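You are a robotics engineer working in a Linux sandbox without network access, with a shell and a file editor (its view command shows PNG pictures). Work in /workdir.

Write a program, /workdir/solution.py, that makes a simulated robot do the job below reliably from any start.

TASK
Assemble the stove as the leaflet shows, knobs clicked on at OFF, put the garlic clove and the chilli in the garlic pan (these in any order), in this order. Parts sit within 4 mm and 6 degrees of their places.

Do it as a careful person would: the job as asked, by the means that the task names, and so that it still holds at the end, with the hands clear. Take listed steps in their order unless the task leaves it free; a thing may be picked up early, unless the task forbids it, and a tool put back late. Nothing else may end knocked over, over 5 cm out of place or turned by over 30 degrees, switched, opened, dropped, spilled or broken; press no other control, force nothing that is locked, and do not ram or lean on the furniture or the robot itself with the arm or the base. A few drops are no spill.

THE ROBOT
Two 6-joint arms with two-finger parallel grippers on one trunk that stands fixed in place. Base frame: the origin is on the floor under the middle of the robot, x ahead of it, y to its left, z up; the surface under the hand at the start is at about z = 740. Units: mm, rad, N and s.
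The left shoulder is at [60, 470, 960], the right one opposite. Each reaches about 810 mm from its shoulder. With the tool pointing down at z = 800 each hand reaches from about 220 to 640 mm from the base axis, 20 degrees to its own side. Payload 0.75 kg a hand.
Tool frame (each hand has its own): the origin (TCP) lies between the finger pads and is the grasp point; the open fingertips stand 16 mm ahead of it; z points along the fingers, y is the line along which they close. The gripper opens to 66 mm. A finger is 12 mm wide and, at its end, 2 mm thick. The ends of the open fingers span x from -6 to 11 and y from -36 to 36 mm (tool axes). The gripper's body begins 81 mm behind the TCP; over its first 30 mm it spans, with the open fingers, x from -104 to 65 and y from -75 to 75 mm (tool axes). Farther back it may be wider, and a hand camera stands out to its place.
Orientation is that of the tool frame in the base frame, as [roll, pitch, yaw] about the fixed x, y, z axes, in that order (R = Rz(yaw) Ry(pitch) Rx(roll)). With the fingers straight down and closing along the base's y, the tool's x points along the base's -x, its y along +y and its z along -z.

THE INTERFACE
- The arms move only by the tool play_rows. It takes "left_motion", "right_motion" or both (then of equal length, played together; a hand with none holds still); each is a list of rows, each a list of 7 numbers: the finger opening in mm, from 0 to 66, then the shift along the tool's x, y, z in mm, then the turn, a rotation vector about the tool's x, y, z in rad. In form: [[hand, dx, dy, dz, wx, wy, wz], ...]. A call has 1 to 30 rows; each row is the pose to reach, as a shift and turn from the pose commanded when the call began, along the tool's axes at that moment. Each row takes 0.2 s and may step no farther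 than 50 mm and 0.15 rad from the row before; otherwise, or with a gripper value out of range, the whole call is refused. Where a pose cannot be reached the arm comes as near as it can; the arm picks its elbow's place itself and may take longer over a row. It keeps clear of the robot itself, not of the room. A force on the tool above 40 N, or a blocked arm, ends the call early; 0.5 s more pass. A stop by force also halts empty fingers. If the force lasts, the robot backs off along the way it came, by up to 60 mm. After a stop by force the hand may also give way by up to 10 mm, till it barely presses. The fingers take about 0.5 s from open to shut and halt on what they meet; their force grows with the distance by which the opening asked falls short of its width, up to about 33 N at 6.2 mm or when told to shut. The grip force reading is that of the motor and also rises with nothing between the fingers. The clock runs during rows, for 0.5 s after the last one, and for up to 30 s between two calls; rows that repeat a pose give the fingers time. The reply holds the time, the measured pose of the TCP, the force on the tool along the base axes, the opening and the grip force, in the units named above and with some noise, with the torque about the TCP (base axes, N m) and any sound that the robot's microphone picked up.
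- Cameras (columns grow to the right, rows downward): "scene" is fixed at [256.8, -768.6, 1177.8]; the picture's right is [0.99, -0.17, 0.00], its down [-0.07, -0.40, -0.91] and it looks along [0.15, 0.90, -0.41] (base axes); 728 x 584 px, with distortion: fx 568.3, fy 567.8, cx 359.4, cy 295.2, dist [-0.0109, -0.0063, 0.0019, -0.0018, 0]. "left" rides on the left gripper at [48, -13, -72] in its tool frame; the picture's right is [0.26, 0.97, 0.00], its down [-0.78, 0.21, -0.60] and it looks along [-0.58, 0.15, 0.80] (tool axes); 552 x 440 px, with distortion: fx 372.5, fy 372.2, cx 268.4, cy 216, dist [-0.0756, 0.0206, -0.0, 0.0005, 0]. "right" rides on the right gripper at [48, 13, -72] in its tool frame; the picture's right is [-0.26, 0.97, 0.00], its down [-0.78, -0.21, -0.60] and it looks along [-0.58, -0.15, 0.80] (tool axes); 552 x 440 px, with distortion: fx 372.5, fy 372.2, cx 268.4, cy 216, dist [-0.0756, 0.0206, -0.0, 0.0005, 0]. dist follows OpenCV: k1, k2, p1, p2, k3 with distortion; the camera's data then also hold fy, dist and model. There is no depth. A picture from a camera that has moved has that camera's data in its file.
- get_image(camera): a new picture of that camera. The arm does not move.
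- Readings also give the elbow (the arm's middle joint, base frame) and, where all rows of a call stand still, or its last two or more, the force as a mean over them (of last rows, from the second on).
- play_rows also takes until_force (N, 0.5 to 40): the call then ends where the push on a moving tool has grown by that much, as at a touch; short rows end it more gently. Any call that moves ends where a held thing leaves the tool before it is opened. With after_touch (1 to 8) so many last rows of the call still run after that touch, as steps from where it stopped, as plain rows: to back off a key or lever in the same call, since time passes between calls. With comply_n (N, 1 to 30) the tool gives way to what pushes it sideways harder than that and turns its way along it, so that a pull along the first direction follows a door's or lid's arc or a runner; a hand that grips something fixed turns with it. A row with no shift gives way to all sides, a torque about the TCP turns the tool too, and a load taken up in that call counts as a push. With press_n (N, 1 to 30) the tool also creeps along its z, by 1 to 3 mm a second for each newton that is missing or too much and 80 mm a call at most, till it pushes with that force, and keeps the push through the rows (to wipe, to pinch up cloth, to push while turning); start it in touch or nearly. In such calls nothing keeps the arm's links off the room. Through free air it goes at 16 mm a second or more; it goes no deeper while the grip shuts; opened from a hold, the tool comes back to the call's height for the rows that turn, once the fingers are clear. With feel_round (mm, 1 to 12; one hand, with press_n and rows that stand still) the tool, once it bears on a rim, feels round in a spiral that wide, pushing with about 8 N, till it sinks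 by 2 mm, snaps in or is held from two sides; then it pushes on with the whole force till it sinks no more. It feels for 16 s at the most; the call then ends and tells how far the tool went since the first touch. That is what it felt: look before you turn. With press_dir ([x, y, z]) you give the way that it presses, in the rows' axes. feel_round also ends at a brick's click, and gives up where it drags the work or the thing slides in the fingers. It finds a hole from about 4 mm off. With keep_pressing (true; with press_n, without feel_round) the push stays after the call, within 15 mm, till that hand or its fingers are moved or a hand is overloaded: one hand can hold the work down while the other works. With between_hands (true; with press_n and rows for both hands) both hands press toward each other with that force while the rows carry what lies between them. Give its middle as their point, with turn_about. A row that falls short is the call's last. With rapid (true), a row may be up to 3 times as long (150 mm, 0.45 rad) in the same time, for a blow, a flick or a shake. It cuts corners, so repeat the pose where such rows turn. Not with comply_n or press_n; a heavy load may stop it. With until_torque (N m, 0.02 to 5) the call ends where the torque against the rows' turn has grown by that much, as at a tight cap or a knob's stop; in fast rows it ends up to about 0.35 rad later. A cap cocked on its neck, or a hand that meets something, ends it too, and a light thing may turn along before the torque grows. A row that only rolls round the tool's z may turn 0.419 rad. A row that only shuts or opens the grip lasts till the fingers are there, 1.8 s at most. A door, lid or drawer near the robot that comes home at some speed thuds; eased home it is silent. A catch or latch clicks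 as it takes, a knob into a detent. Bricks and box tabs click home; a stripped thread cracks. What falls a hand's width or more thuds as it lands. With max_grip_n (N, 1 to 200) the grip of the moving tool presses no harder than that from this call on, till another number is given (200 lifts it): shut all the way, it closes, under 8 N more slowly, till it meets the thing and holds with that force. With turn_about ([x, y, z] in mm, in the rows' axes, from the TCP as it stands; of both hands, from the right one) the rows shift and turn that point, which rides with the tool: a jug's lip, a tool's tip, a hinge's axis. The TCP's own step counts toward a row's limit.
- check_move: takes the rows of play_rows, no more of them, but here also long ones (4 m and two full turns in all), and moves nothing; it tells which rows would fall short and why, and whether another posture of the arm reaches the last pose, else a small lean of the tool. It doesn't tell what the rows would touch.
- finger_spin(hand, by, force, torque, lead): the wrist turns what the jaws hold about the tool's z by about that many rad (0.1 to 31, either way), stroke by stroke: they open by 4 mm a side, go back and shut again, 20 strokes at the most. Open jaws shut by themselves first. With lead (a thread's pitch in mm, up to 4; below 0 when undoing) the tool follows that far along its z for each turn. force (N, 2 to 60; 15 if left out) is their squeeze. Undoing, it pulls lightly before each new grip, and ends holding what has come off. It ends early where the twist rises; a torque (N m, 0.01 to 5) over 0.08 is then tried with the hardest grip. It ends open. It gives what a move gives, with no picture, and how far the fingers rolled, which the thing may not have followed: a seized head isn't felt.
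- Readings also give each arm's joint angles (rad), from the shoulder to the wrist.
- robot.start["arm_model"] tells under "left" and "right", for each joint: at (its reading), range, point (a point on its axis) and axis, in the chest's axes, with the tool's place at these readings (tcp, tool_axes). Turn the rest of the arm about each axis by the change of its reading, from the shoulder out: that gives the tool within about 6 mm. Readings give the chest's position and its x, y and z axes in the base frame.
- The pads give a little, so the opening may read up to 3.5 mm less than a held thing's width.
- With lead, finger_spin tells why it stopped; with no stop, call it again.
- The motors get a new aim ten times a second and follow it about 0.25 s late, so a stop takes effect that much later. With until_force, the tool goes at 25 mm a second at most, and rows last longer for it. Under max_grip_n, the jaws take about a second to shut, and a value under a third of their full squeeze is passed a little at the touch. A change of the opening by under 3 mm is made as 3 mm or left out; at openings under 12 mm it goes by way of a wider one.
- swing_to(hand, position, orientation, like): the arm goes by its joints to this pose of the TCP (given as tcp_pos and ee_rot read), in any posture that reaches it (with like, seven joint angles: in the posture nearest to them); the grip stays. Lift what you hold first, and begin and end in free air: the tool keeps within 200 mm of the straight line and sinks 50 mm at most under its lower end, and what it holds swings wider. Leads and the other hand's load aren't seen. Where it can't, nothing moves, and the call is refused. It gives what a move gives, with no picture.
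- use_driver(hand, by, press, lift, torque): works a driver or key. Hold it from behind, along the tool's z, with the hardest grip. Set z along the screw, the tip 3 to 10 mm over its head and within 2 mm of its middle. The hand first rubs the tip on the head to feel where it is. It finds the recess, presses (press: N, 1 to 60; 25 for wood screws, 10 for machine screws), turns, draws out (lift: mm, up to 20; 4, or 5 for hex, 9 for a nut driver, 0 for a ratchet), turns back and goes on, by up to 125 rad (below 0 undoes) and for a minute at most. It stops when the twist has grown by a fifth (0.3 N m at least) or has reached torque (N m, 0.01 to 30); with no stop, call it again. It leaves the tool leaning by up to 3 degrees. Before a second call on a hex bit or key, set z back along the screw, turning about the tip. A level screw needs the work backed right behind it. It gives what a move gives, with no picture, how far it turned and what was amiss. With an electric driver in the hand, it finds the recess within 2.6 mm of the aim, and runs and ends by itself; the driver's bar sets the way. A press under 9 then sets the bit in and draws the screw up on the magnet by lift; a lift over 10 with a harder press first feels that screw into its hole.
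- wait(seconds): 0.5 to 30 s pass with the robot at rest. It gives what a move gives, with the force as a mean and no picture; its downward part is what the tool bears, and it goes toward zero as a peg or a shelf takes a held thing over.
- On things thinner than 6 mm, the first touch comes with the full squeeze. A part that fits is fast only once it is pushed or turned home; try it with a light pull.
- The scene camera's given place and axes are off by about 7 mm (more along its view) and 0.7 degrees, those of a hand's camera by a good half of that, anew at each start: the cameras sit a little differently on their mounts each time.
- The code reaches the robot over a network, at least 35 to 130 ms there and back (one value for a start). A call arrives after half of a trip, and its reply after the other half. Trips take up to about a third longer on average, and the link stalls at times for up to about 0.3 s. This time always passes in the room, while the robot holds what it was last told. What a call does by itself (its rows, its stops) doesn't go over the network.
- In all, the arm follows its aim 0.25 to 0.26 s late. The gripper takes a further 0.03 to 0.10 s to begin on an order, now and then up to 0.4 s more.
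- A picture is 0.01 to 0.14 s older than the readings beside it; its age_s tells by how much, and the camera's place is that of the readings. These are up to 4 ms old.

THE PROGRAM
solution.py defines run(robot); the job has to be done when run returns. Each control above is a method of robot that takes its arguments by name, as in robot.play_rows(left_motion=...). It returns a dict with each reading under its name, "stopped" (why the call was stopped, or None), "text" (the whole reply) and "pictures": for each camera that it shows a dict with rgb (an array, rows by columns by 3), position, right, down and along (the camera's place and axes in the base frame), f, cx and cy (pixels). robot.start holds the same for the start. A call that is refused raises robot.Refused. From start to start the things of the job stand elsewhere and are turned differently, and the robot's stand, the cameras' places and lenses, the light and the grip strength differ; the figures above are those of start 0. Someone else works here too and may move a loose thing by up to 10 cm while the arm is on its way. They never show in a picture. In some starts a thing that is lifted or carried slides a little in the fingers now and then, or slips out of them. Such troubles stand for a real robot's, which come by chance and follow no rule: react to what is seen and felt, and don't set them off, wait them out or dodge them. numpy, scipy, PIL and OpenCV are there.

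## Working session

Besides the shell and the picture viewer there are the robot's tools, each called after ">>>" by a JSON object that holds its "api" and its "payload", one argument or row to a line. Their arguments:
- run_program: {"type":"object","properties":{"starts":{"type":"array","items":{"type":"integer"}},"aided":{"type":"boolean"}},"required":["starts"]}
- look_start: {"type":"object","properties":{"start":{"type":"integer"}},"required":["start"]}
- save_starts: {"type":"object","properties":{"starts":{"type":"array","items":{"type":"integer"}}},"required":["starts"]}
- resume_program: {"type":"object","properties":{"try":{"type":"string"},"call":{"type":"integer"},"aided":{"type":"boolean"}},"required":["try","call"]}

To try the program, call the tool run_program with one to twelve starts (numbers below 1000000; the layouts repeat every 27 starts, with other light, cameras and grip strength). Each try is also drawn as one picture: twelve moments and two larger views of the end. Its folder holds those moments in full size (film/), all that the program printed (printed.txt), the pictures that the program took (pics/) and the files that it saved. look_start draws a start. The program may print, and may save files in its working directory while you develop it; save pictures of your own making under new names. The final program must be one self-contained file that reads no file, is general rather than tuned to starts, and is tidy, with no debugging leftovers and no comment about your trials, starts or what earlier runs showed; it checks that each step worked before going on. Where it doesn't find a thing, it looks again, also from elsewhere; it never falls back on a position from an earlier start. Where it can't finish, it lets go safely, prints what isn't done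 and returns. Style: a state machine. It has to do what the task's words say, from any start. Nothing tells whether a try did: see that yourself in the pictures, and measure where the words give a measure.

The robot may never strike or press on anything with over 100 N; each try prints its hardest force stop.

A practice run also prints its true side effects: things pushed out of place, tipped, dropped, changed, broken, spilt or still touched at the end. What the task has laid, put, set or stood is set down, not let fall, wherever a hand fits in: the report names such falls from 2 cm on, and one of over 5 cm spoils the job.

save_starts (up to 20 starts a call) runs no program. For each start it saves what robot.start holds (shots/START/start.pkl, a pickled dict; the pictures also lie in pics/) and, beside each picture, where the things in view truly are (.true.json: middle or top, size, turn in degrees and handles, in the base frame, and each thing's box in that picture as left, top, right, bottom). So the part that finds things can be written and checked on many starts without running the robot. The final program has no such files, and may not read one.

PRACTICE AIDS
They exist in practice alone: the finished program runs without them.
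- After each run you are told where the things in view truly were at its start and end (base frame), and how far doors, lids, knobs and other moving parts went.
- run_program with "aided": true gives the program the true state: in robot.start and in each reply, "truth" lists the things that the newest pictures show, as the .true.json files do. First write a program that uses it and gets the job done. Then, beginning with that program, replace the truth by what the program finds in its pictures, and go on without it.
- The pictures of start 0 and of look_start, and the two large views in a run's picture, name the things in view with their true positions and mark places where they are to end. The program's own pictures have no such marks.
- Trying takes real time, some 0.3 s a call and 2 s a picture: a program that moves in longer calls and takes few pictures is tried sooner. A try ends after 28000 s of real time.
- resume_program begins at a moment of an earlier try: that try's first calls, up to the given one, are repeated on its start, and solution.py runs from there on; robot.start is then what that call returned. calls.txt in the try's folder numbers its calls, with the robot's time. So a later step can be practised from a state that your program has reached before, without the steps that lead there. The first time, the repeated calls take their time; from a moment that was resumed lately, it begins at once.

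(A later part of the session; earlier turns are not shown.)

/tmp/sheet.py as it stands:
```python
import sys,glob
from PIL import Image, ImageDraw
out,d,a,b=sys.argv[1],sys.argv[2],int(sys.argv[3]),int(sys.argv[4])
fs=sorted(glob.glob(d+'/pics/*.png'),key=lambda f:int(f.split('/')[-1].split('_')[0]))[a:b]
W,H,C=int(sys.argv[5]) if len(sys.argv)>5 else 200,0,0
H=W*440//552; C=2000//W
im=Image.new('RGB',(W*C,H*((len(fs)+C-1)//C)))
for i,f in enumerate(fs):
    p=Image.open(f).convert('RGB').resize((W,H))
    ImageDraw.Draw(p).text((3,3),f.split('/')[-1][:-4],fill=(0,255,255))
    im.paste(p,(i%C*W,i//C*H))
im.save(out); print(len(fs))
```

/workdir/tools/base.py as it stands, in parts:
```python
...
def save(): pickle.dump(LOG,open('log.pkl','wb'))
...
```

View /tmp/s.png

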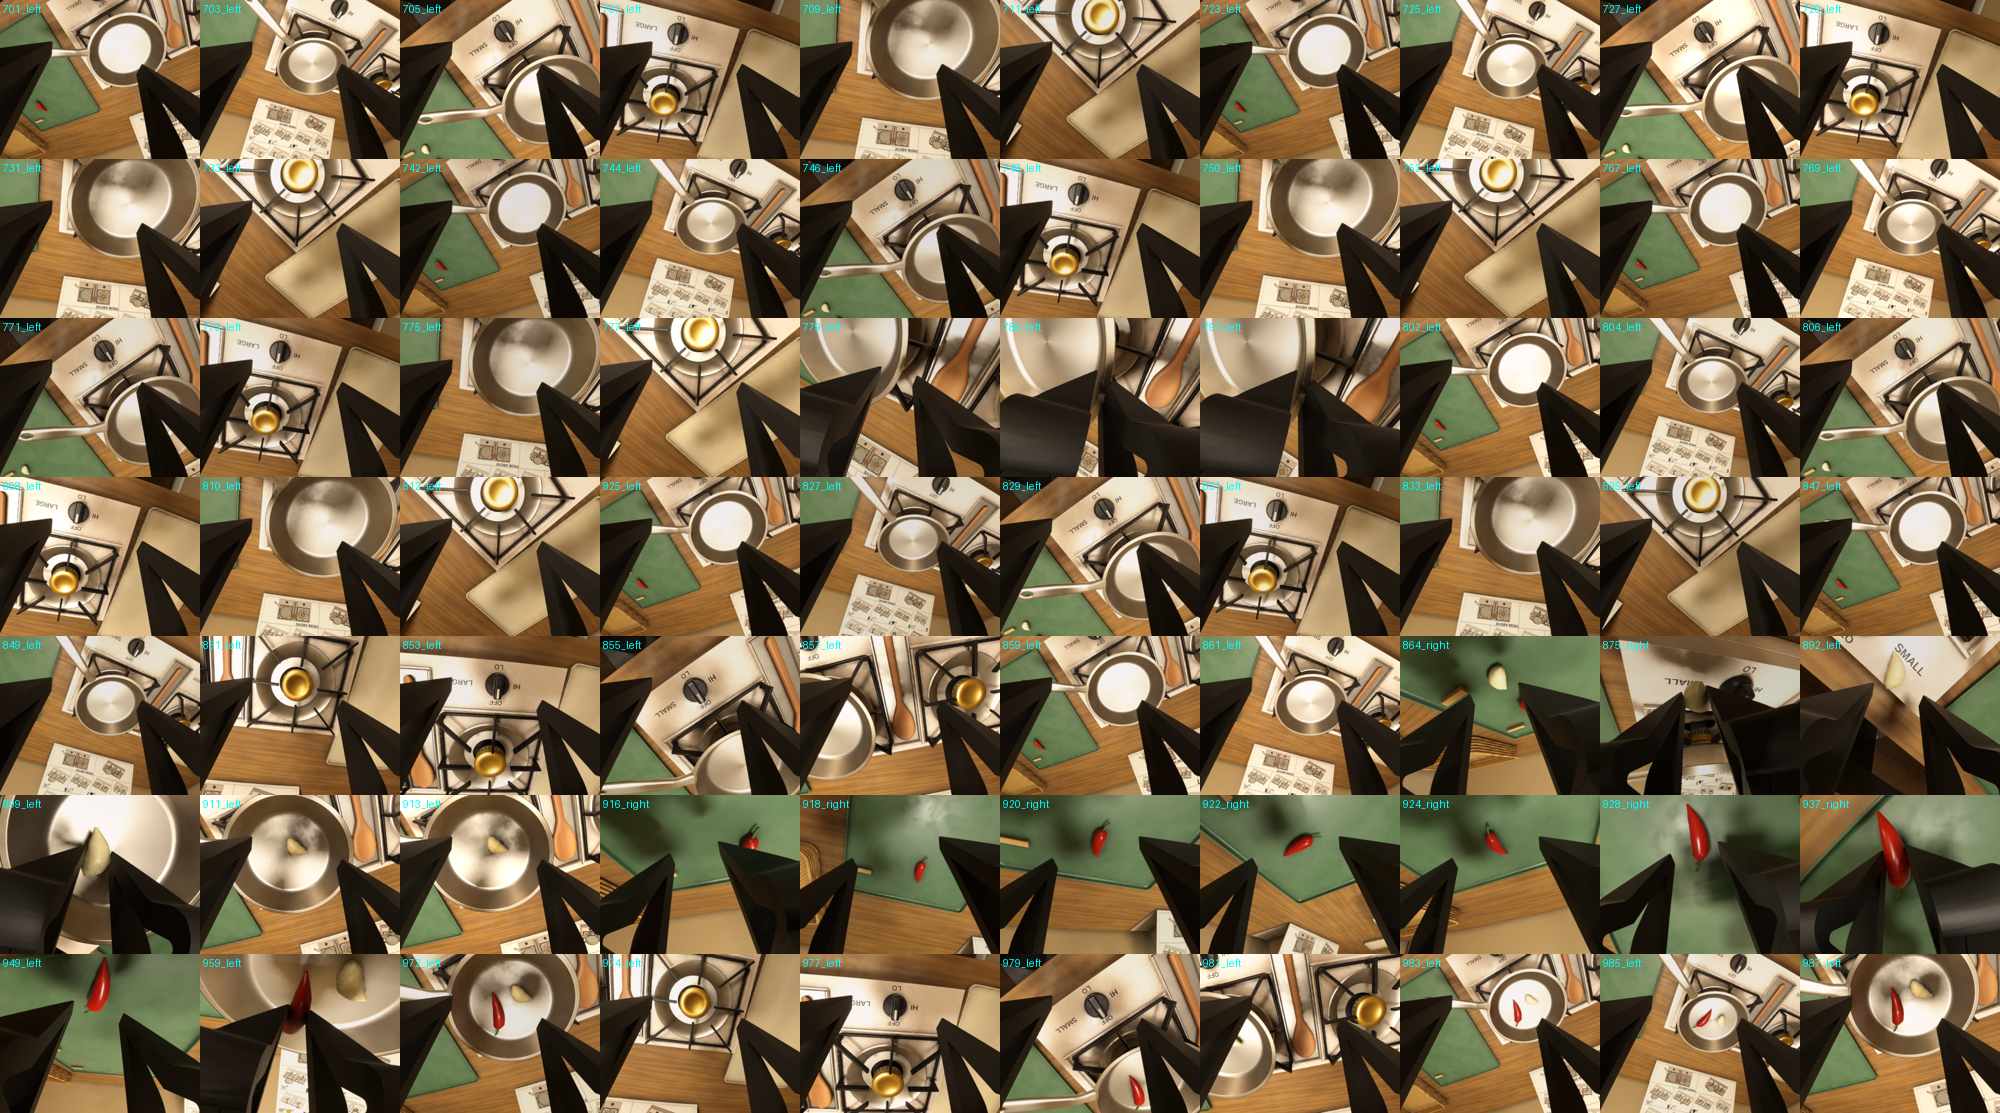

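```bash
cd /workdir && python3 /tmp/sheet.py /tmp/s.png runs/058_start13679 108 132 400; sed -n 566,640p runs/058_start13679/calls.txt | tr '\n' ';'
```

```text
24
566 1116.1 s get_image;567 1117.5 s play_rows;568 1119.1 s play_rows;569 1120.6 s play_rows;570 1122.2 s play_rows;571 1125.3 s play_rows;572 1125.5 s get_image;573 1127.8 s play_rows;574 1128.8 s play_rows;575 1129.9 s play_rows;576 1130.1 s get_image;577 1132.0 s play_rows;578 1133.1 s play_rows;579 1134.1 s play_rows;580 1135.2 s play_rows;581 1136.2 s play_rows;582 1137.5 s play_rows;583 1138.5 s play_rows;584 1139.6 s play_rows;585 1141.0 s play_rows;586 1142.9 s play_rows;587 1145.4 s play_rows;588 1145.5 s get_image;589 1147.8 s play_rows;590 1148.0 s get_image;591 1181.6 s play_rows;592 1181.8 s get_image;593 1183.2 s play_rows;594 1185.0 s play_rows;595 1186.0 s play_rows;596 1187.5 s play_rows;597 1189.4 s play_rows;598 1195.0 s play_rows;599 1195.1 s get_image;600 1198.8 s play_rows;601 1200.1 s play_rows;602 1201.1 s play_rows;603 1202.2 s play_rows;604 1202.3 s get_image;605 1205.7 s play_rows;606 1206.8 s play_rows;607 1207.8 s play_rows;608 1208.9 s play_rows;609 1209.9 s play_rows;610 1212.2 s play_rows;611 1213.7 s play_rows;612 1215.1 s play_rows;613 1217.1 s play_rows;614 1220.2 s play_rows;615 1220.3 s get_image;616 1223.5 s play_rows;617 1223.7 s get_image;618 1226.9 s play_rows;619 1227.0 s get_image;620 1230.7 s play_rows;621 1230.9 s get_image;622 1234.4 s play_rows;623 1234.5 s get_image;624 1238.0 s play_rows;625 1238.2 s get_image;626 1242.1 s play_rows;627 1242.2 s get_image;628 1245.3 s play_rows;629 1245.4 s get_image;630 1248.6 s play_rows;631 1248.8 s get_image;632 1252.5 s play_rows;633 1252.7 s get_image;634 1256.2 s play_rows;635 1256.3 s get_image;636 1260.0 s play_rows;637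 1260.1 s get_image;638 1267.0 s play_rows;639 1269.8 s play_rows;640 1271.1 s play_rows;
```

View /tmp/s.png

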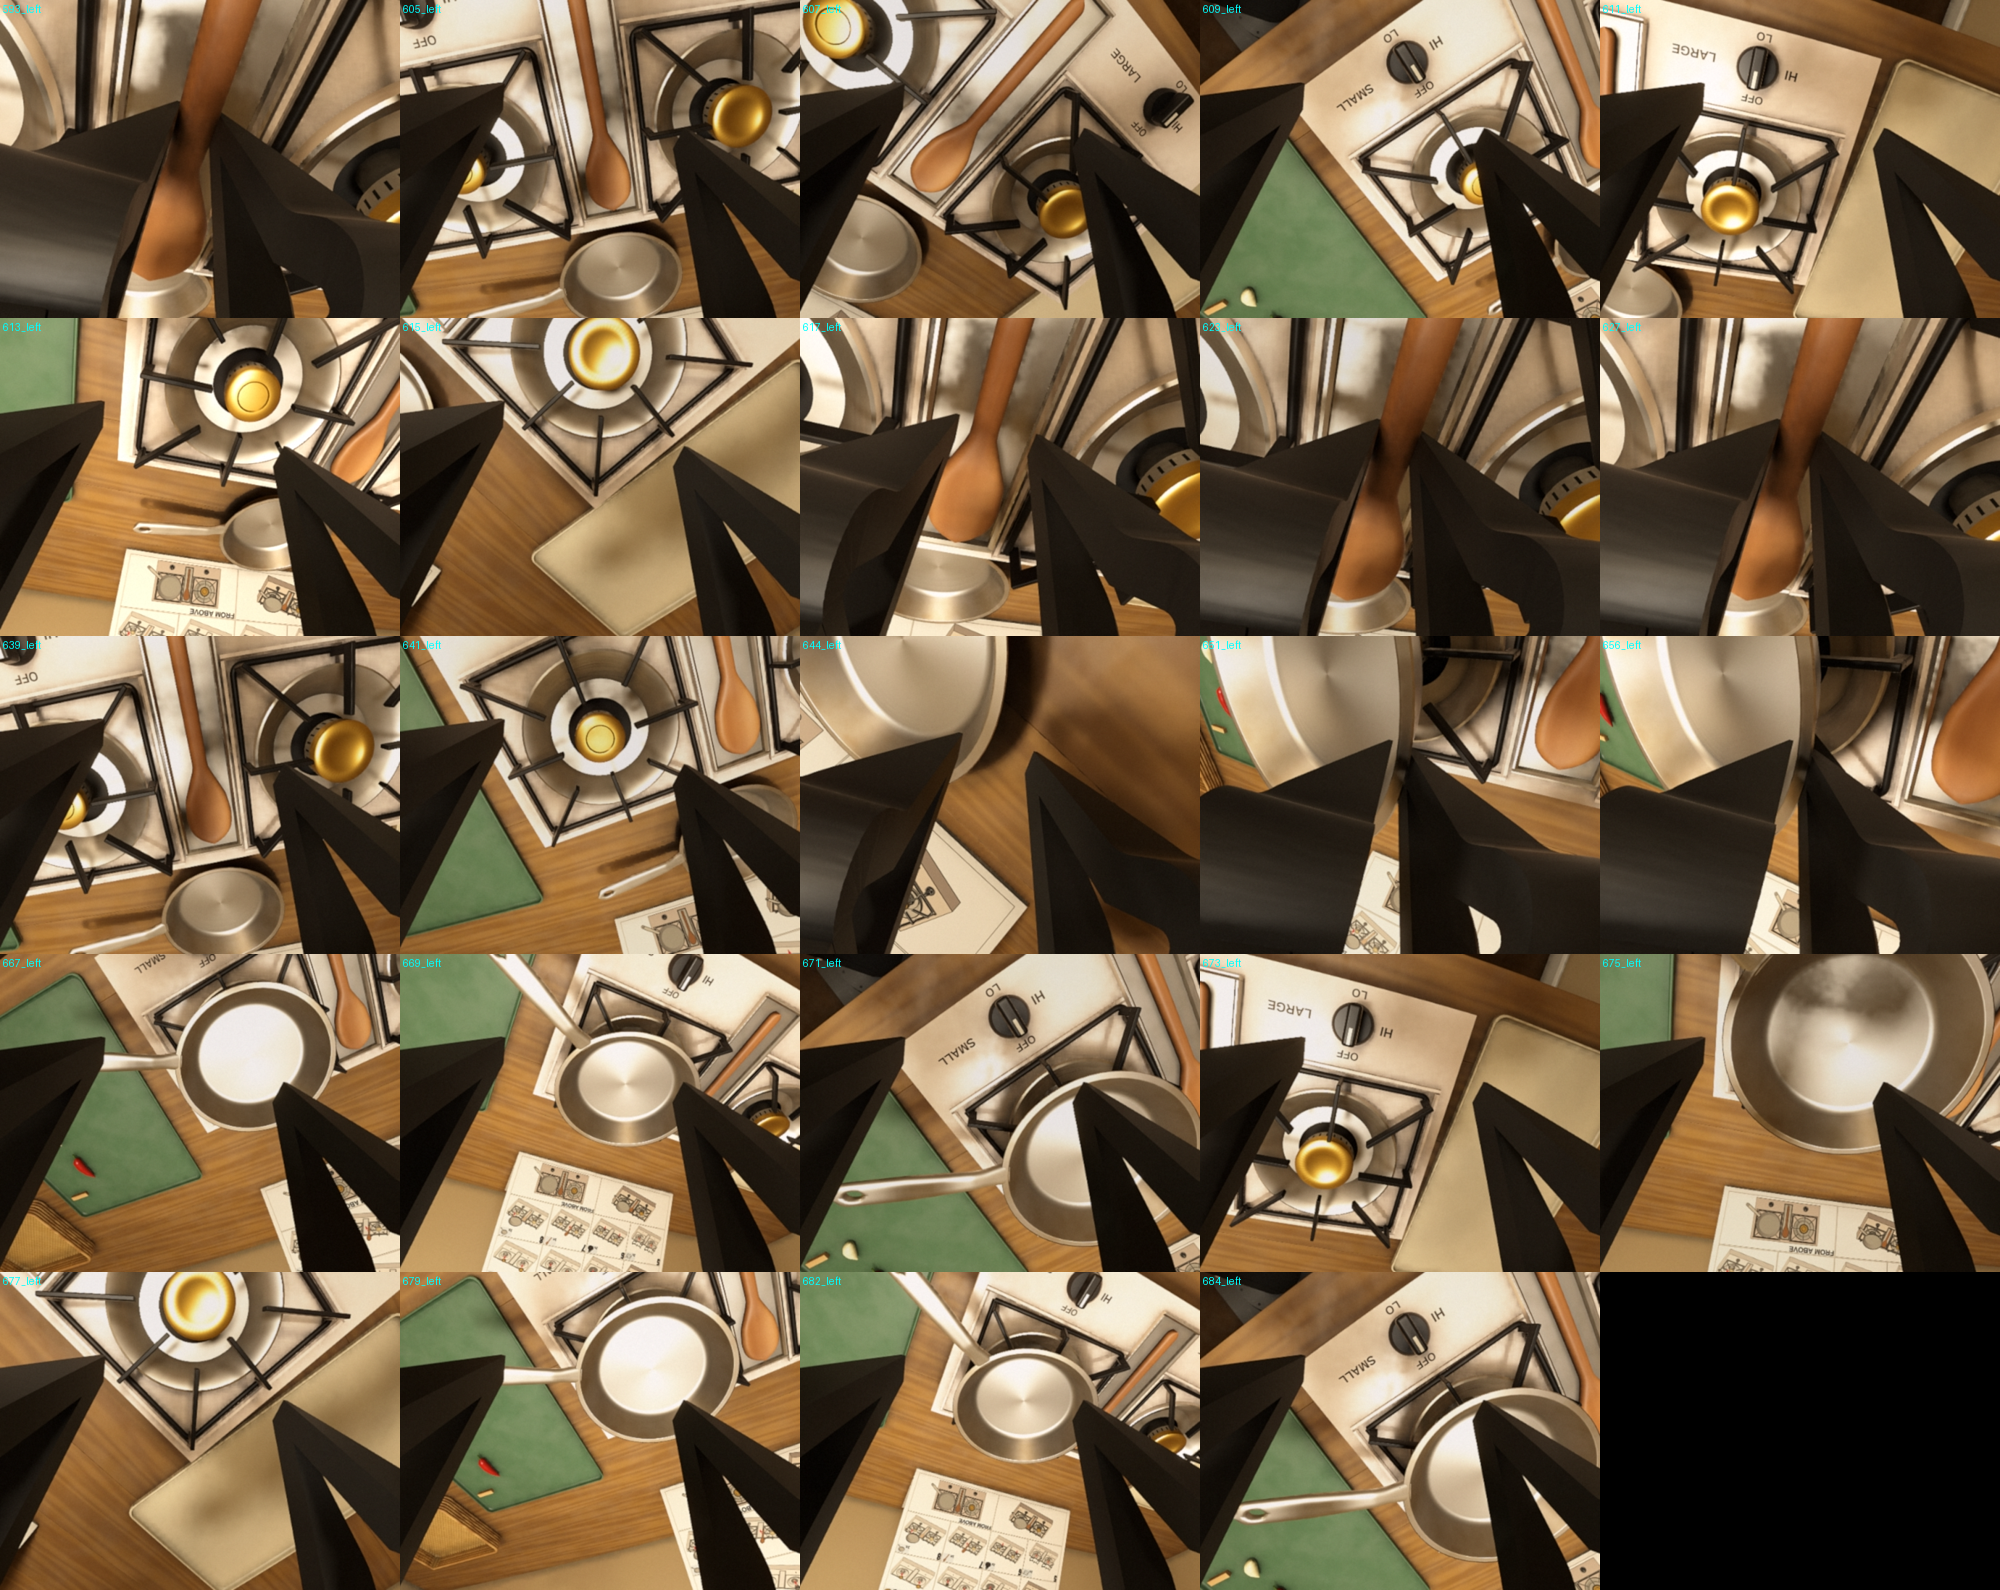

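```bash
mkdir -p /tmp/ends && cd /tmp/ends && cat > 058.txt <<'E'
10011 table stove body middle [407.0, 200.0, 780.0], turned -92.0 degrees; drip bowl middle [447.0, 327.0, 805.0], turned -14.0 degrees; large burner cap middle [448.0, 329.0, 827.0], turned -19.0 degrees; pan support middle [438.0, 67.0, 827.0], turned 178.0 degrees; drip bowl middle [439.0, 71.0, 805.0], turned -122.0 degrees; small burner head middle [438.0, 69.0, 807.0], turned -32.0 degrees; small burner cap middle [438.0, 68.0, 827.0], turned -62.0 degrees; pan support middle [447.0, 328.0, 827.0], turned -92.0 degrees; stirring spoon middle [409.0, 200.0, 816.0], turned -91.0 degrees; stove knob middle [308.0, 334.0, 823.0], turned -92.0 degrees; stove knob middle [298.0, 74.0, 823.0], turned -92.0 degrees; garlic clove middle [430.0, 108.0, 856.0], turned 24.0 degrees; pan top [437.0, 68.0, 848.0], turned -126.0 degrees; chilli middle [424.0, 56.0, 856.0], turned -45.0 degrees
11237 table stove body middle [450.0, 289.0, 780.0], turned -87.0 degrees; drip bowl middle [492.0, 163.0, 805.0], turned -74.0 degrees; pan support middle [492.0, 162.0, 827.0], turned -177.0 degrees; drip bowl middle [478.0, 421.0, 805.0], turned -45.0 degrees; pan support middle [478.0, 422.0, 827.0], turned -87.0 degrees; stirring spoon middle [451.0, 290.0, 816.0], turned -87.0 degrees; stove knob middle [340.0, 414.0, 823.0], turned -87.0 degrees; stove knob middle [352.0, 155.0, 823.0], turned -87.0 degrees; garlic clove middle [480.0, 180.0, 857.0], turned 53.0 degrees; pan top [490.0, 163.0, 848.0], turned -119.0 degrees; chilli middle [493.0, 147.0, 855.0], turned -11.0 degrees
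12458 table stove body middle [429.0, 275.0, 780.0], turned -91.0 degrees; drip bowl middle [463.0, 147.0, 805.0], turned -73.0 degrees; large burner head middle [466.0, 405.0, 807.0], turned -30.0 degrees; large burner cap middle [467.0, 405.0, 827.0], turned -166.0 degrees; pan support middle [464.0, 144.0, 827.0], turned 179.0 degrees; drip bowl middle [466.0, 404.0, 805.0], turned -46.0 degrees; small burner head middle [462.0, 145.0, 807.0], turned -28.0 degrees; small burner cap middle [462.0, 145.0, 827.0], turned -59.0 degrees; pan support middle [466.0, 405.0, 827.0], turned -91.0 degrees; stirring spoon middle [430.0, 275.0, 816.0], turned -90.0 degrees; stove knob middle [327.0, 406.0, 823.0], turned -91.0 degrees; stove knob middle [323.0, 146.0, 823.0], turned -91.0 degrees; garlic clove middle [460.0, 164.0, 857.0], turned 21.0 degrees; pan top [464.0, 143.0, 848.0], turned -126.0 degrees; chilli middle [459.0, 125.0, 856.0], turned -14.0 degrees
13679 table stove body middle [443.0, 301.0, 780.0], turned -89.0 degrees; drip bowl middle [478.0, 174.0, 805.0], turned -70.0 degrees; large burner head middle [476.0, 431.0, 807.0], turned -36.0 degrees; large burner cap middle [476.0, 430.0, 827.0], turned 177.0 degrees; pan support middle [477.0, 179.0, 831.0], turned -177.0 degrees; drip bowl middle [477.0, 430.0, 805.0], turned -50.0 degrees; small burner head middle [480.0, 171.0, 807.0], turned -36.0 degrees; small burner cap middle [479.0, 171.0, 827.0], turned -61.0 degrees; pan support middle [477.0, 432.0, 827.0], turned -89.0 degrees; stirring spoon middle [443.0, 301.0, 816.0], turned -88.0 degrees; stove knob middle [337.0, 429.0, 823.0], turned -89.0 degrees; stove knob middle [341.0, 169.0, 823.0], turned -89.0 degrees; garlic clove middle [471.0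, 189.0, 862.0], turned 36.0 degrees; pan top [480.0, 172.0, 852.0], turned -126.0 degrees; chilli middle [480.0, 150.0, 858.0], turned 166.0 degrees
14802 table stove body middle [386.0, 251.0, 780.0], turned -89.0 degrees; drip bowl middle [423.0, 124.0, 805.0], turned -61.0 degrees; large burner head middle [419.0, 382.0, 807.0], turned -44.0 degrees; large burner cap middle [419.0, 381.0, 827.0], turned -15.0 degrees; pan support middle [424.0, 120.0, 827.0], turned 1.0 degrees; drip bowl middle [420.0, 379.0, 805.0], turned -31.0 degrees; small burner head middle [422.0, 122.0, 807.0], turned -31.0 degrees; small burner cap middle [422.0, 122.0, 827.0], turned -62.0 degrees; pan support middle [419.0, 381.0, 827.0], turned -89.0 degrees; stirring spoon middle [386.0, 250.0, 816.0], turned -89.0 degrees; stove knob middle [280.0, 379.0, 823.0], turned -89.0 degrees; stove knob middle [283.0, 120.0, 823.0], turned -90.0 degrees; garlic clove middle [423.0, 141.0, 857.0], turned 7.0 degrees; pan top [423.0, 120.0, 848.0], turned -127.0 degrees; chilli middle [414.0, 102.0, 856.0], turned -28.0 degrees
15923 table stove body middle [404.0, 174.0, 780.0], turned -91.0 degrees; drip bowl middle [437.0, 45.0, 805.0], turned -59.0 degrees; pan support middle [443.0, 303.0, 827.0], turned -91.0 degrees; drip bowl middle [443.0, 301.0, 805.0], turned -48.0 degrees; small burner head middle [435.0, 44.0, 807.0], turned -46.0 degrees; pan support middle [437.0, 44.0, 827.0], turned 179.0 degrees; stirring spoon middle [402.0, 175.0, 816.0], turned -91.0 degrees; stove knob middle [303.0, 307.0, 823.0], turned -92.0 degrees; stove knob middle [297.0, 47.0, 823.0], turned -92.0 degrees; garlic clove middle [403.0, 52.0, 857.0], turned -91.0 degrees; pan top [436.0, 41.0, 848.0],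 turned -126.0 degrees; chilli middle [444.0, 29.0, 856.0], turned 29.0 degrees
17044 table stove body middle [411.0, 294.0, 780.0], turned -95.0 degrees; drip bowl middle [458.0, 419.0, 805.0], turned -18.0 degrees; large burner cap middle [456.0, 420.0, 827.0], turned -18.0 degrees; pan support middle [436.0, 162.0, 827.0], turned -95.0 degrees; drip bowl middle [437.0, 164.0, 805.0], turned -19.0 degrees; small burner head middle [436.0, 162.0, 807.0], turned -33.0 degrees; small burner cap middle [436.0, 161.0, 827.0], turned -62.0 degrees; pan support middle [458.0, 420.0, 827.0], turned -95.0 degrees; stirring spoon middle [411.0, 294.0, 816.0], turned -94.0 degrees; stove knob middle [318.0, 433.0, 823.0], turned -95.0 degrees; stove knob middle [297.0, 173.0, 823.0], turned -95.0 degrees; garlic clove middle [428.0, 181.0, 857.0], turned 30.0 degrees; pan top [436.0, 161.0, 848.0], turned -132.0 degrees; chilli middle [454.0, 155.0, 856.0], turned 71.0 degrees
18165 table stove body middle [407.0, 200.0, 780.0], turned -92.0 degrees; drip bowl middle [446.0, 327.0, 805.0], turned -16.0 degrees; large burner head middle [448.0, 329.0, 807.0], turned -33.0 degrees; large burner cap middle [448.0, 329.0, 827.0], turned -19.0 degrees; pan support middle [438.0, 68.0, 827.0], turned 178.0 degrees; drip bowl middle [438.0, 71.0, 805.0], turned -123.0 degrees; small burner head middle [437.0, 69.0, 807.0], turned -32.0 degrees; small burner cap middle [437.0, 68.0, 827.0], turned -63.0 degrees; pan support middle [447.0, 329.0, 827.0], turned -92.0 degrees; stirring spoon middle [409.0, 201.0, 816.0], turned -92.0 degrees; stove knob middle [308.0, 334.0, 823.0], turned -92.0 degrees; stove knob middle [298.0, 74.0, 823.0], turned -92.0 degrees; garlic clove middle [441.0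, 89.0, 857.0], turned 19.0 degrees; pan top [438.0, 71.0, 848.0], turned -126.0 degrees; chilli middle [421.0, 102.0, 855.0], turned 7.0 degrees
19286 table stove body middle [415.0, 280.0, 780.0], turned -88.0 degrees; large burner head middle [447.0, 411.0, 807.0], turned -47.0 degrees; large burner cap middle [448.0, 411.0, 827.0], turned -166.0 degrees; pan support middle [454.0, 150.0, 827.0], turned -178.0 degrees; drip bowl middle [447.0, 410.0, 805.0], turned -46.0 degrees; pan support middle [446.0, 411.0, 827.0], turned -88.0 degrees; stirring spoon middle [418.0, 279.0, 816.0], turned -88.0 degrees; stove knob middle [308.0, 407.0, 823.0], turned -89.0 degrees; stove knob middle [315.0, 147.0, 823.0], turned -88.0 degrees; garlic clove middle [449.0, 172.0, 857.0], turned 22.0 degrees; pan top [453.0, 151.0, 848.0], turned -124.0 degrees; chilli middle [456.0, 140.0, 856.0], turned -14.0 degrees
20407 table stove body middle [411.0, 298.0, 780.0], turned -87.0 degrees; drip bowl middle [454.0, 172.0, 805.0], turned -75.0 degrees; large burner head middle [439.0, 430.0, 807.0], turned -31.0 degrees; large burner cap middle [439.0, 430.0, 827.0], turned -167.0 degrees; pan support middle [455.0, 169.0, 827.0], turned -177.0 degrees; drip bowl middle [440.0, 428.0, 805.0], turned -48.0 degrees; small burner head middle [453.0, 171.0, 807.0], turned -28.0 degrees; pan support middle [439.0, 430.0, 827.0], turned -87.0 degrees; stirring spoon middle [412.0, 297.0, 816.0], turned -86.0 degrees; stove knob middle [299.0, 422.0, 823.0], turned -87.0 degrees; stove knob middle [315.0, 162.0, 823.0], turned -86.0 degrees; garlic clove middle [447.0, 189.0, 857.0], turned 22.0 degrees; pan top [453.0, 171.0, 848.0], turned -123.0 degrees; chilli middle [447.0, 151.0, 856.0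], turned -24.0 degrees
21528 table stove body middle [443.0, 282.0, 780.0], turned -86.0 degrees; drip bowl middle [489.0, 157.0, 805.0], turned -74.0 degrees; large burner head middle [469.0, 415.0, 807.0], turned -44.0 degrees; large burner cap middle [469.0, 414.0, 827.0], turned -29.0 degrees; pan support middle [490.0, 155.0, 827.0], turned -176.0 degrees; drip bowl middle [468.0, 412.0, 805.0], turned -45.0 degrees; small burner head middle [488.0, 156.0, 807.0], turned -27.0 degrees; small burner cap middle [488.0, 156.0, 827.0], turned -177.0 degrees; pan support middle [469.0, 415.0, 827.0], turned -86.0 degrees; stirring spoon middle [443.0, 282.0, 816.0], turned -85.0 degrees; stove knob middle [330.0, 404.0, 823.0], turned -86.0 degrees; stove knob middle [349.0, 144.0, 823.0], turned -86.0 degrees; garlic clove middle [483.0, 175.0, 857.0], turned 21.0 degrees; pan top [488.0, 155.0, 848.0], turned -122.0 degrees; chilli middle [481.0, 137.0, 856.0], turned -24.0 degrees
22649 table stove body middle [437.0, 345.0, 780.0], turned -86.0 degrees; drip bowl middle [482.0, 220.0, 805.0], turned -30.0 degrees; large burner head middle [462.0, 478.0, 807.0], turned -32.0 degrees; large burner cap middle [463.0, 478.0, 827.0], turned -52.0 degrees; pan support middle [483.0, 217.0, 827.0], turned -175.0 degrees; drip bowl middle [461.0, 475.0, 805.0], turned 179.0 degrees; small burner head middle [482.0, 218.0, 807.0], turned -46.0 degrees; small burner cap middle [483.0, 218.0, 827.0], turned -62.0 degrees; pan support middle [461.0, 477.0, 827.0], turned -86.0 degrees; stirring spoon middle [437.0, 345.0, 816.0], turned -85.0 degrees; stove knob middle [343.0, 207.0, 823.0], turned -85.0 degrees; stove knob middle [323.0, 466.0, 823.0], turned -86.0 degrees; garlic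 clove middle [483.0, 239.0, 856.0], turned 0.0 degrees; pan top [481.0, 216.0, 848.0], turned -120.0 degrees; chilli middle [480.0, 199.0, 855.0], turned -10.0 degrees
E
cat > /tmp/meas.py <<'E'
import numpy as np,re,sys
rng=np.random.default_rng(0); N=100000
SEAT={'drip bowl':(35,130,805),'head':(35,130,807),'cap':(35,130,827),'pan support':(35,130,827),'stove knob':(-104,130,823),'stirring spoon':(0,0,816),'pan':(35,130,848)}
for line in open(sys.argv[1]):
    s,rest=line.split(' ',1); T=[(n.strip(),np.array(eval(p)),float(a)) for n,p,a in re.findall(r'([a-z ]+?) (?:middle|top) (\[[^\]]*\]), turned (-?[\d.]+)',rest)]
    _,(x,y,_),a=T[0]
    X=x+rng.uniform(-.5,.5,N);Y=y+rng.uniform(-.5,.5,N);A=np.radians(a+90+rng.uniform(-.5,.5,N)); c,sn=np.cos(A),np.sin(A)
    def loc(p):
        px=p[0]+rng.uniform(-.5,.5,N)-X;py=p[1]+rng.uniform(-.5,.5,N)-Y
        return c*px+sn*py,-sn*px+c*py
    w=np.ones(N)
    for n,p,_ in T:
        u,v=loc(p)
        if 'knob' in n: w*=np.exp(-((u+104)**2+(abs(v)-130)**2)/(2*.25**2))
        if 'head' in n: w*=np.exp(-((u-35)**2+(abs(v)-130)**2)/(2*.6**2))
    w/=w.sum(); o=[]
    for n,p,ang in T[1:]:
        k=n.split()[-1] if 'burner' in n else n
        u,v=loc(p)
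        if k in SEAT:
            sx,sy,sz=SEAT[k]; d=np.sqrt((u-sx)**2+(abs(v)-sy)**2+(p[2]-sz)**2); m=(w*d).sum()
            tw={'pan':(ang-a+35+180)%360-180,'pan support':(ang-a+45)%90-45,'stove knob':(ang-a+180)%360-180,'stirring spoon':(ang-a+180)%360-180}.get(k,0)
            o.append('%s%s %.1f%s%s'%(k.split()[-1],'' if not sy else 'L' if v[0]>0 else 'S',m,'/%d°'%tw if abs(tw)>1.5 else '','!!' if m>3.8 or abs(tw)>5 else ''))
        elif k in('garlic clove','chilli'): o.append('%s r%.0f z%.0f'%(k[:6],(w*np.hypot(u-35,v+130)).sum(),p[2]))
    print(s,' '.join(o))
E
python3 /tmp/meas.py 058.txt
```

```text
10011 bowlL 1.7 capL 1.2 supportS 2.1 bowlS 2.8 headS 0.9 capS 1.3 supportL 0.8 spoon 2.0 knobL 0.5 knobS 0.6 garlic r40 z856 panS 1.0 chilli r18 z856
11237 bowlS 2.4 supportS 1.6 bowlL 1.0 supportL 1.6 spoon 1.4 knobL 0.5 knobS 0.7 garlic r22 z857 panS 2.3/3° chilli r14 z855
12458 bowlS 2.7 headL 0.8 capL 1.4 supportS 1.9 bowlL 0.6 headS 0.8 capS 0.8 supportL 0.8 spoon 1.1 knobL 0.6 knobS 0.6 garlic r20 z857 panS 2.3 chilli r20 z856
13679 bowlS 3.4 headL 0.5 capL 1.3 supportS 9.2/2°!! bowlL 1.7 headS 0.6 capS 1.1 supportL 1.3 spoon 0.5 knobL 0.5 knobS 0.5 garlic r20 z862 panS 4.1/-2°!! chilli r21 z858
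14802 bowlS 2.7 headL 0.7 capL 0.6 supportS 2.2 bowlL 2.6 headS 0.8 capS 0.8 supportL 0.6 spoon 1.1 knobL 0.8 knobS 0.6 garlic r20 z857 panS 1.6/-3° chilli r21 z856
15923 bowlS 2.0 supportL 1.1 bowlL 2.6 headS 1.0 supportS 1.4 spoon 2.0 knobL 0.5 knobS 0.5 garlic r34 z857 panS 2.5 chilli r17 z856
17044 bowlL 2.4 capL 1.3 supportS 0.7 bowlS 2.7 headS 0.7 capS 1.1 supportL 1.7 spoon 0.5 knobL 0.8 knobS 0.5 garlic r21 z857 panS 1.1/-2° chilli r20 z856
18165 bowlL 2.0 headL 1.1 capL 1.1 supportS 1.4 bowlS 2.5 headS 0.5 capS 0.9 supportL 0.6 spoon 2.2 knobL 0.5 knobS 0.5 garlic r21 z857 panS 2.5 chilli r37 z855
19286 headL 0.6 capL 1.4 supportS 1.1 bowlL 1.0 supportL 0.8 spoon 2.9 knobL 0.6 knobS 0.5 garlic r22 z857 panS 1.0 chilli r11 z856
20407 bowlS 1.7 headL 0.9 capL 0.9 supportS 2.1 bowlL 2.8 headS 0.8 supportL 0.9 spoon 1.6 knobL 0.6 knobS 0.6 garlic r20 z857 panS 0.8 chilli r20 z856
21528 bowlS 2.3 headL 1.0 capL 0.8 supportS 2.2 bowlL 2.3 headS 1.1 capS 1.1 supportL 1.0 spoon 0.5 knobL 0.5 knobS 0.8 garlic r21 z857 panS 0.5 chilli r19 z856
22649 bowlS 2.2 headL 1.0 capL 1.6 supportS 1.6 bowlL 2.3 headS 0.5 capS 1.3 supportL 0.8 spoon 0.5 knobS 0.5 knobL 0.6 garlic r21 z856 panS 2.1 chilli r19 z855
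```

```bash
cd /workdir && python3 - <<'E'
from PIL import Image
d='runs/058_start13679/pics/'
fs=['609_left','641_left','656_left','671_left','667_left','669_left']
im=Image.new('RGB',(552*3,440*2))
for i,f in enumerate(fs): im.paste(Image.open(d+f+'.png'),(i%3*552,i//3*440))
im.resize((1987,1056)).save('/tmp/s.png')
E
cat src/d_arm.py | sed -n 60,205p; cat src/c_stove.py
```

```text
class Arm:
    """Moves the tool through true poses, allowing for the sag and the friction of the joints."""

    SAG = np.array([0, 2.3, 3.0, 0, 10, 0]) * 1e-3

    def __init__(self, robot, side):
        self.robot, self.side = robot, side
        self.calibration = Calibration(side)
        self.mirror = self.calibration.mirror
        self.drift = np.eye(4)
        self.extra_sag, self.empty_sag = np.zeros(6), np.zeros(6)
        self.friction = np.array([4, 11, 10, 3, 3, 4]) * 1e-3
        self.opening, self.heard = OPEN, ""
        self.read(robot.start)
        self.command, self.in_step = self.joints - self.sag(self.joints), False

    def read(self, reply):
        pose = shift(*reply[self.side + "_tcp_pos"])
        pose[:3, :3] = Rotation.from_euler("xyz", reply[self.side + "_ee_rot"]).as_matrix()
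        self.joints = backward(self.mirror, pose)
        self.width = reply[self.side + "_gripper_width"]
        self.heard += "".join(line for line in reply.get("text", "").splitlines() if "heard" in line)
        self.reply = reply

    @property
    def pose(self):
        return self.drift @ self.calibration.tool(self.joints)

    @property
    def shoulder(self):
        return apply(self.calibration.foot, shoulder(self.mirror))

    def joints_for(self, pose):
        return self.calibration.joints(inverse(self.drift) @ pose)

    def joints_near(self, pose, joints):
        """The posture within the limits that comes nearest to the pose on the way from these joint angles."""
        return np.clip(joints + wrap(self.joints_for(pose) - joints), JOINT_LOW - 0.03, JOINT_HIGH + 0.03)

    def reaches(self, pose):
        return within_limits(self.joints_for(pose))

    def sag(self, joints):
        return self.SAG * loads(joints) + self.extra_sag

    def play(self, commands, **options):
        """Plays joint commands as rows; tells whether all of them were played."""
        steps, last = [], self.command
        for command in commands:
            step = to_vector(inverse(forward(self.mirror, last)) @ forward(self.mirror, command))
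            count = int(max(np.linalg.norm(step[:3]) / 42, np.linalg.norm(step[3:]) / 0.13)) + 1
            steps += list(np.linspace(last, command, count + 1)[1:])
            last = command
        for first in range(0, len(steps), 30):
            chunk = steps[first:first + 30]
            origin = inverse(forward(self.mirror, self.command))
            rows = [[self.opening] + to_vector(origin @ forward(self.mirror, step)).tolist() for step in chunk]
            self.read(self.robot.play_rows(**{self.side + "_motion": rows}, **options))
            self.command = chunk[-1]
            cut_short = self.reply["stopped"] or "out of reach" in self.reply["text"]
            if cut_short or "press_n" in options:
                self.command, self.in_step = self.joints - self.sag(self.joints), False
                return not cut_short
        return True

    def synchronise(self):
        """Makes the commanded pose known again, by a swing to where the arm already is."""
        if not self.in_step:
            command = self.joints - self.sag(self.joints)
            pose = forward(self.mirror, command)
            try:
                self.read(self.robot.swing_to(hand=self.side, position=pose[:3, 3].tolist(),
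                                              orientation=Rotation.from_matrix(pose[:3, :3]).as_euler("xyz").tolist()))
            except self.robot.Refused:
                return
            self.command, self.in_step = command, not self.reply["stopped"]

    def follow(self, poses, free=True, **options):
        """One row for each pose; in free air the sag and friction that show at the end are learnt."""
        resting, ways, commands = self.joints, np.zeros(6), []
        for pose in poses:
            joints = self.joints_near(pose, resting)
            moving = np.abs(joints - resting) > 0.0015
            ways, resting = np.where(moving, np.sign(joints - resting), ways), np.where(moving, joints, resting)
            commands.append(resting - self.sag(resting) + ways * self.friction)
        done = self.play(commands + commands[-1:], **options)
        if done and free:
            miss = self.pose[:3, 3] - poses[-1][:3, 3]
            force = self.calibration.foot[:3, :3] @ self.reply[self.side + "_contact_force"]
            if np.linalg.norm(miss) > 6 and force @ unit(miss) > 9:
                return False
            surprise = np.clip(self.joints - resting, -0.02, 0.02) * np.abs(ways) * self.in_step
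            self.extra_sag += 0.4 * surprise
            self.friction = np.clip(self.friction - 0.12 * surprise * ways, 0.001, 0.02)
        return done

    def line(self, start, end, step=30.0):
        change = to_vector(inverse(start) @ end)
        count = int(max(np.linalg.norm(change[:3]) / step, np.linalg.norm(change[3:]) / (step * 0.004))) + 1
        return [blend(start, end, (k + 1) / count) for k in range(count)]

    def move(self, pose, step=30.0, free=True, **options):
        return self.follow(self.line(self.pose, pose, step), free, **options)

    def settle(self, pose, tolerance=0.8, point=(0, 0, TIPS_Z), tries=5):
        """Moves till this point of the tool lies within the tolerance of where the pose has it."""
        for _ in range(tries):
            if np.linalg.norm(apply(self.pose, point) - apply(pose, point)) < tolerance:
                break
            if not self.move(pose, 15.0):
                return False
        return True

    def grip(self, opening, force=200.0):
        """Opens or shuts the fingers with the arm at rest."""
        if self.opening > 0:
            self.empty_sag = self.extra_sag.copy()
        self.opening, self.extra_sag = float(opening), self.empty_sag.copy()
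        return self.play([self.joints - self.sag(self.joints)] * 4, max_grip_n=force)

    def picture(self):
        """A new picture, with the joint readings that belong to it."""
        picture = self.robot.get_image(camera=self.side)["pictures"][self.side]
        tool = given_pose(picture) @ inverse(self.given_mount)
        self.joints = backward(self.mirror, tool)
        return picture

    @property
    def given_mount(self):
        start = self.robot.start
        tool = shift(*start[self.side + "_tcp_pos"])
        tool[:3, :3] = Rotation.from_euler("xyz", start[self.side + "_ee_rot"]).as_matrix()
        return inverse(tool) @ given_pose(start["pictures"][self.side])

    def view(self, picture, joints):
        tool = self.drift @ self.calibration.tool(joints)
        return View(picture, tool @ self.calibration.mount).without(
            apply(tool, hull) for hull in finger_pair(FINGER_HULL, self.width))


def given_pose(picture):
    pose = shift(*picture["position"])
    axes = np.array([picture["right"], picture["down"], picture["along"]]).T
    pose[:3, :3] = Rotation.from_matrix(axes).as_matrix()
    return pose


# ---------------------------------------------------------------- the stove body and the hand

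TABLE_Z, TRAY_Z, TOP_Z, FRAME_Z = 740.0, 744.0, 810.0, 815.0
HEAD_Z, BOWL_Z, CAP_Z, GRATE_Z = 784.6, 792.2, 821.8, 844.0
HALF_DEPTH, HALF_WIDTH = 140.0, 240.0
BURNER_X, SPINDLE_X, SIDE_Y = 35.0, -104.0, 130.0
PANEL = (-102.0, -195.0, TOP_Z)
LARGE, SMALL = 1, -1


def strokes(lines, y=0.0):
    """Both edges of the printed strokes along these lines."""
    middle = joined(path(line, TOP_Z + 0.3, step=2.0) for line in lines).at(shift(-0.15, y + 0.1))
    left = 0.55 * np.cross([0, 0, 1], middle.directions)
    return joined(Edges(middle.points + kind * left, middle.directions, kind, (0, 0, 1)) for kind in (LIGHT, DARK))


def oval(x, y, height, width):
    return [(x + height * np.cos(a), y + width * np.sin(a)) for a in np.linspace(0, 2 * np.pi, 13)]


DIAL_LETTERS = [oval(-74.6, 6.6, 3.0, 2.9), [(-78, 1.2), (-71.6, 1.2), (-71.6, -3.4)],
                [(-78, -4.9), (-71.6, -4.9), (-71.6, -9.6)], [(-107.5, 35.3), (-99.3, 35.3)],
                [(-107.5, 30.0), (-99.3, 30.0)], [(-107.5, 26.2), (-99.3, 26.2)], [(-103.5, 34), (-103.5, 31.3)],
                [(-127.3, 5.7), (-133.4, 5.7), (-133.4, 1.3)], oval(-130.7, -3.1, 2.9, 2.7)]
NAME_LETTERS = [[(-99.8, 90.0), (-106.6, 90.0), (-106.6, 85.0)], [(-107, 83.5), (-100, 80.6), (-107, 77.7)],
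                [(-107, 75.0), (-100.3, 75.0), (-100.3, 71.0)],
                [(-106.6, 53), (-106.6, 58.1), (-100.3, 58.1), (-100.3, 53)],
                [(-107, -177.4), (-100, -177.4)], [(-107, -183.6), (-100, -183.6)],
                [(-107, -186.4), (-100, -189.4), (-107, -192.5)], [(-99.8, -195.2), (-106.8, -195.2), (-106.8, -200)],
                [(-99.8, -202.0), (-106.8, -202.0), (-106.8, -207)]]
LETTERING = strokes(DIAL_LETTERS, SIDE_Y) + strokes(DIAL_LETTERS, -SIDE_Y) + strokes(NAME_LETTERS)


def rectangle(half_x, half_y):
    return [(half_x, half_y), (-half_x, half_y), (-half_x, -half_y), (half_x, -half_y)]


def circle(radius, z, count=16):
    return ring(radius, z, count=count).points


CORNERS = rectangle(HALF_DEPTH - 0.2, HALF_WIDTH - 0.2)
OUTLINE = joined(path([CORNERS[k], CORNERS[(k + 1) % 4]], TOP_Z, LIGHT, 6.0, face)
                 for k, face in enumerate([(0, 0.8, 1), (0, 0, 1), (0, -0.8, 1), (1, 0, 0.9)]))
WELL = path(circle(68.2, TOP_Z), kind=DARK, step=6.5, closed=True)
STOVE = OUTLINE + WELL.at(shift(BURNER_X, SIDE_Y)) + WELL.at(shift(BURNER_X, -SIDE_Y))

OPEN = 66.0
PADS_X, TIPS_Z = 1.8, 14.0
MOUNTS = {"left": from_vector(np.array([47.2, -12.65, -72.95, -0.5439, -0.4186, 1.2643])),
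          "right": from_vector(np.array([47.1, 12.65, -72.25, -0.4483, -0.5823, 1.7593]))}
FINGER_OUTLINE = np.array([(12.0, 11.8, -6.4), (7.4, 1.2, 16.8), (-2.8, 0.9, 16.1), (-16.4, 4.5, -23.4)])
FINGER_HULL = np.r_[FINGER_OUTLINE, [(19, 28, -40), (19, 5, -40), (-23, 6, -42), (-23, 30, -42), (29, 7, -62),
                                     (29, 28, -62), (-28, 9, -75), (-28, 28, -75)]]


def finger_pair(points, opening):
    return [(points + [0, opening / 2, 0]) * [1, side, 1] for side in (1, -1)]


def finger_edges(opening):
    return joined(path(outline, kind=kind, step=1.6, face=(0.5, 0, -1))
                  for outline, kind in zip(finger_pair(FINGER_OUTLINE, opening), (DARK, LIGHT)))
```

View /tmp/s.png

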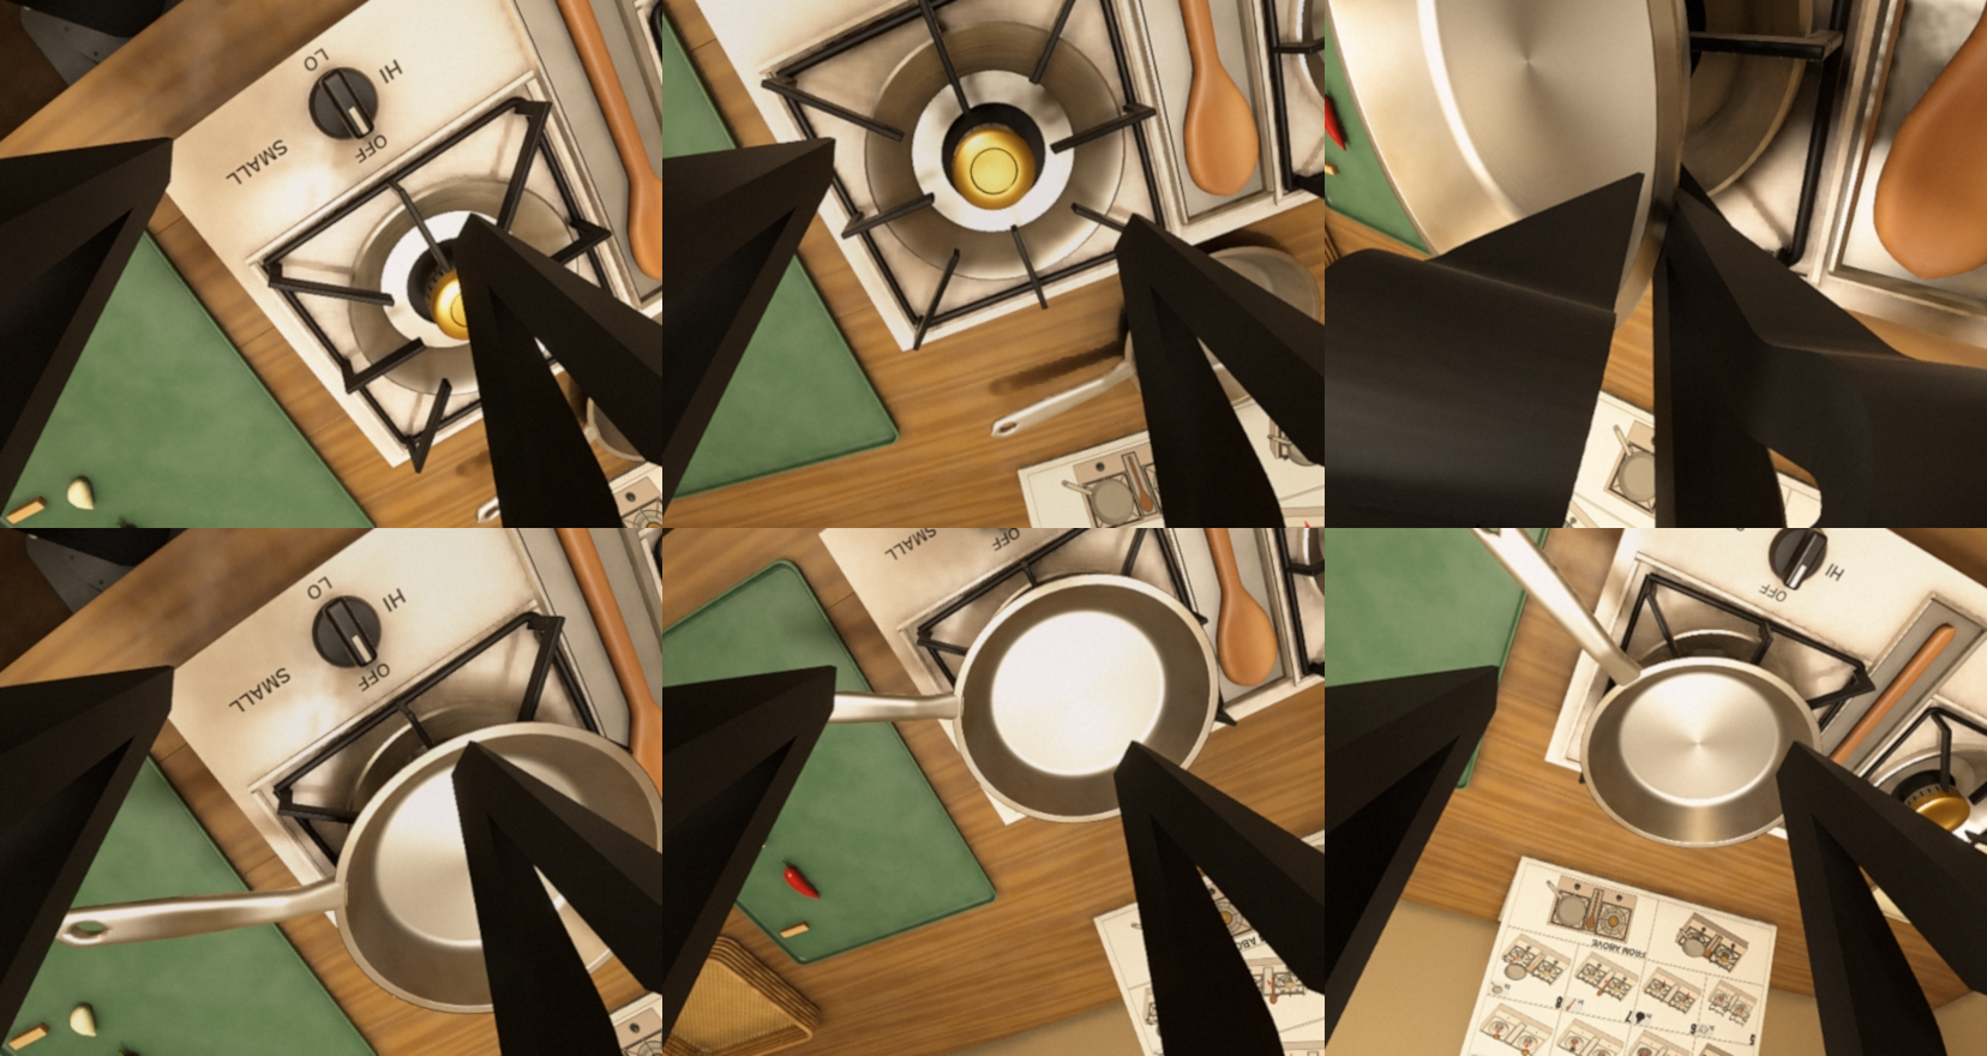

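```bash
cd /workdir && cat > solution.py <<'E'
def run(robot):
    print({k: v for k, v in robot.start.items() if k.startswith("left")})
    for cam in ("scene", "left"):
        o = robot.get_image(camera=cam)
        print([(t["name"], t.get("centre", t.get("top")), t.get("yaw"), t.get("tilt")) for t in o["truth"] if "pan" in t["name"] or "body" in t["name"]])
E
```

```text
(no output)
```

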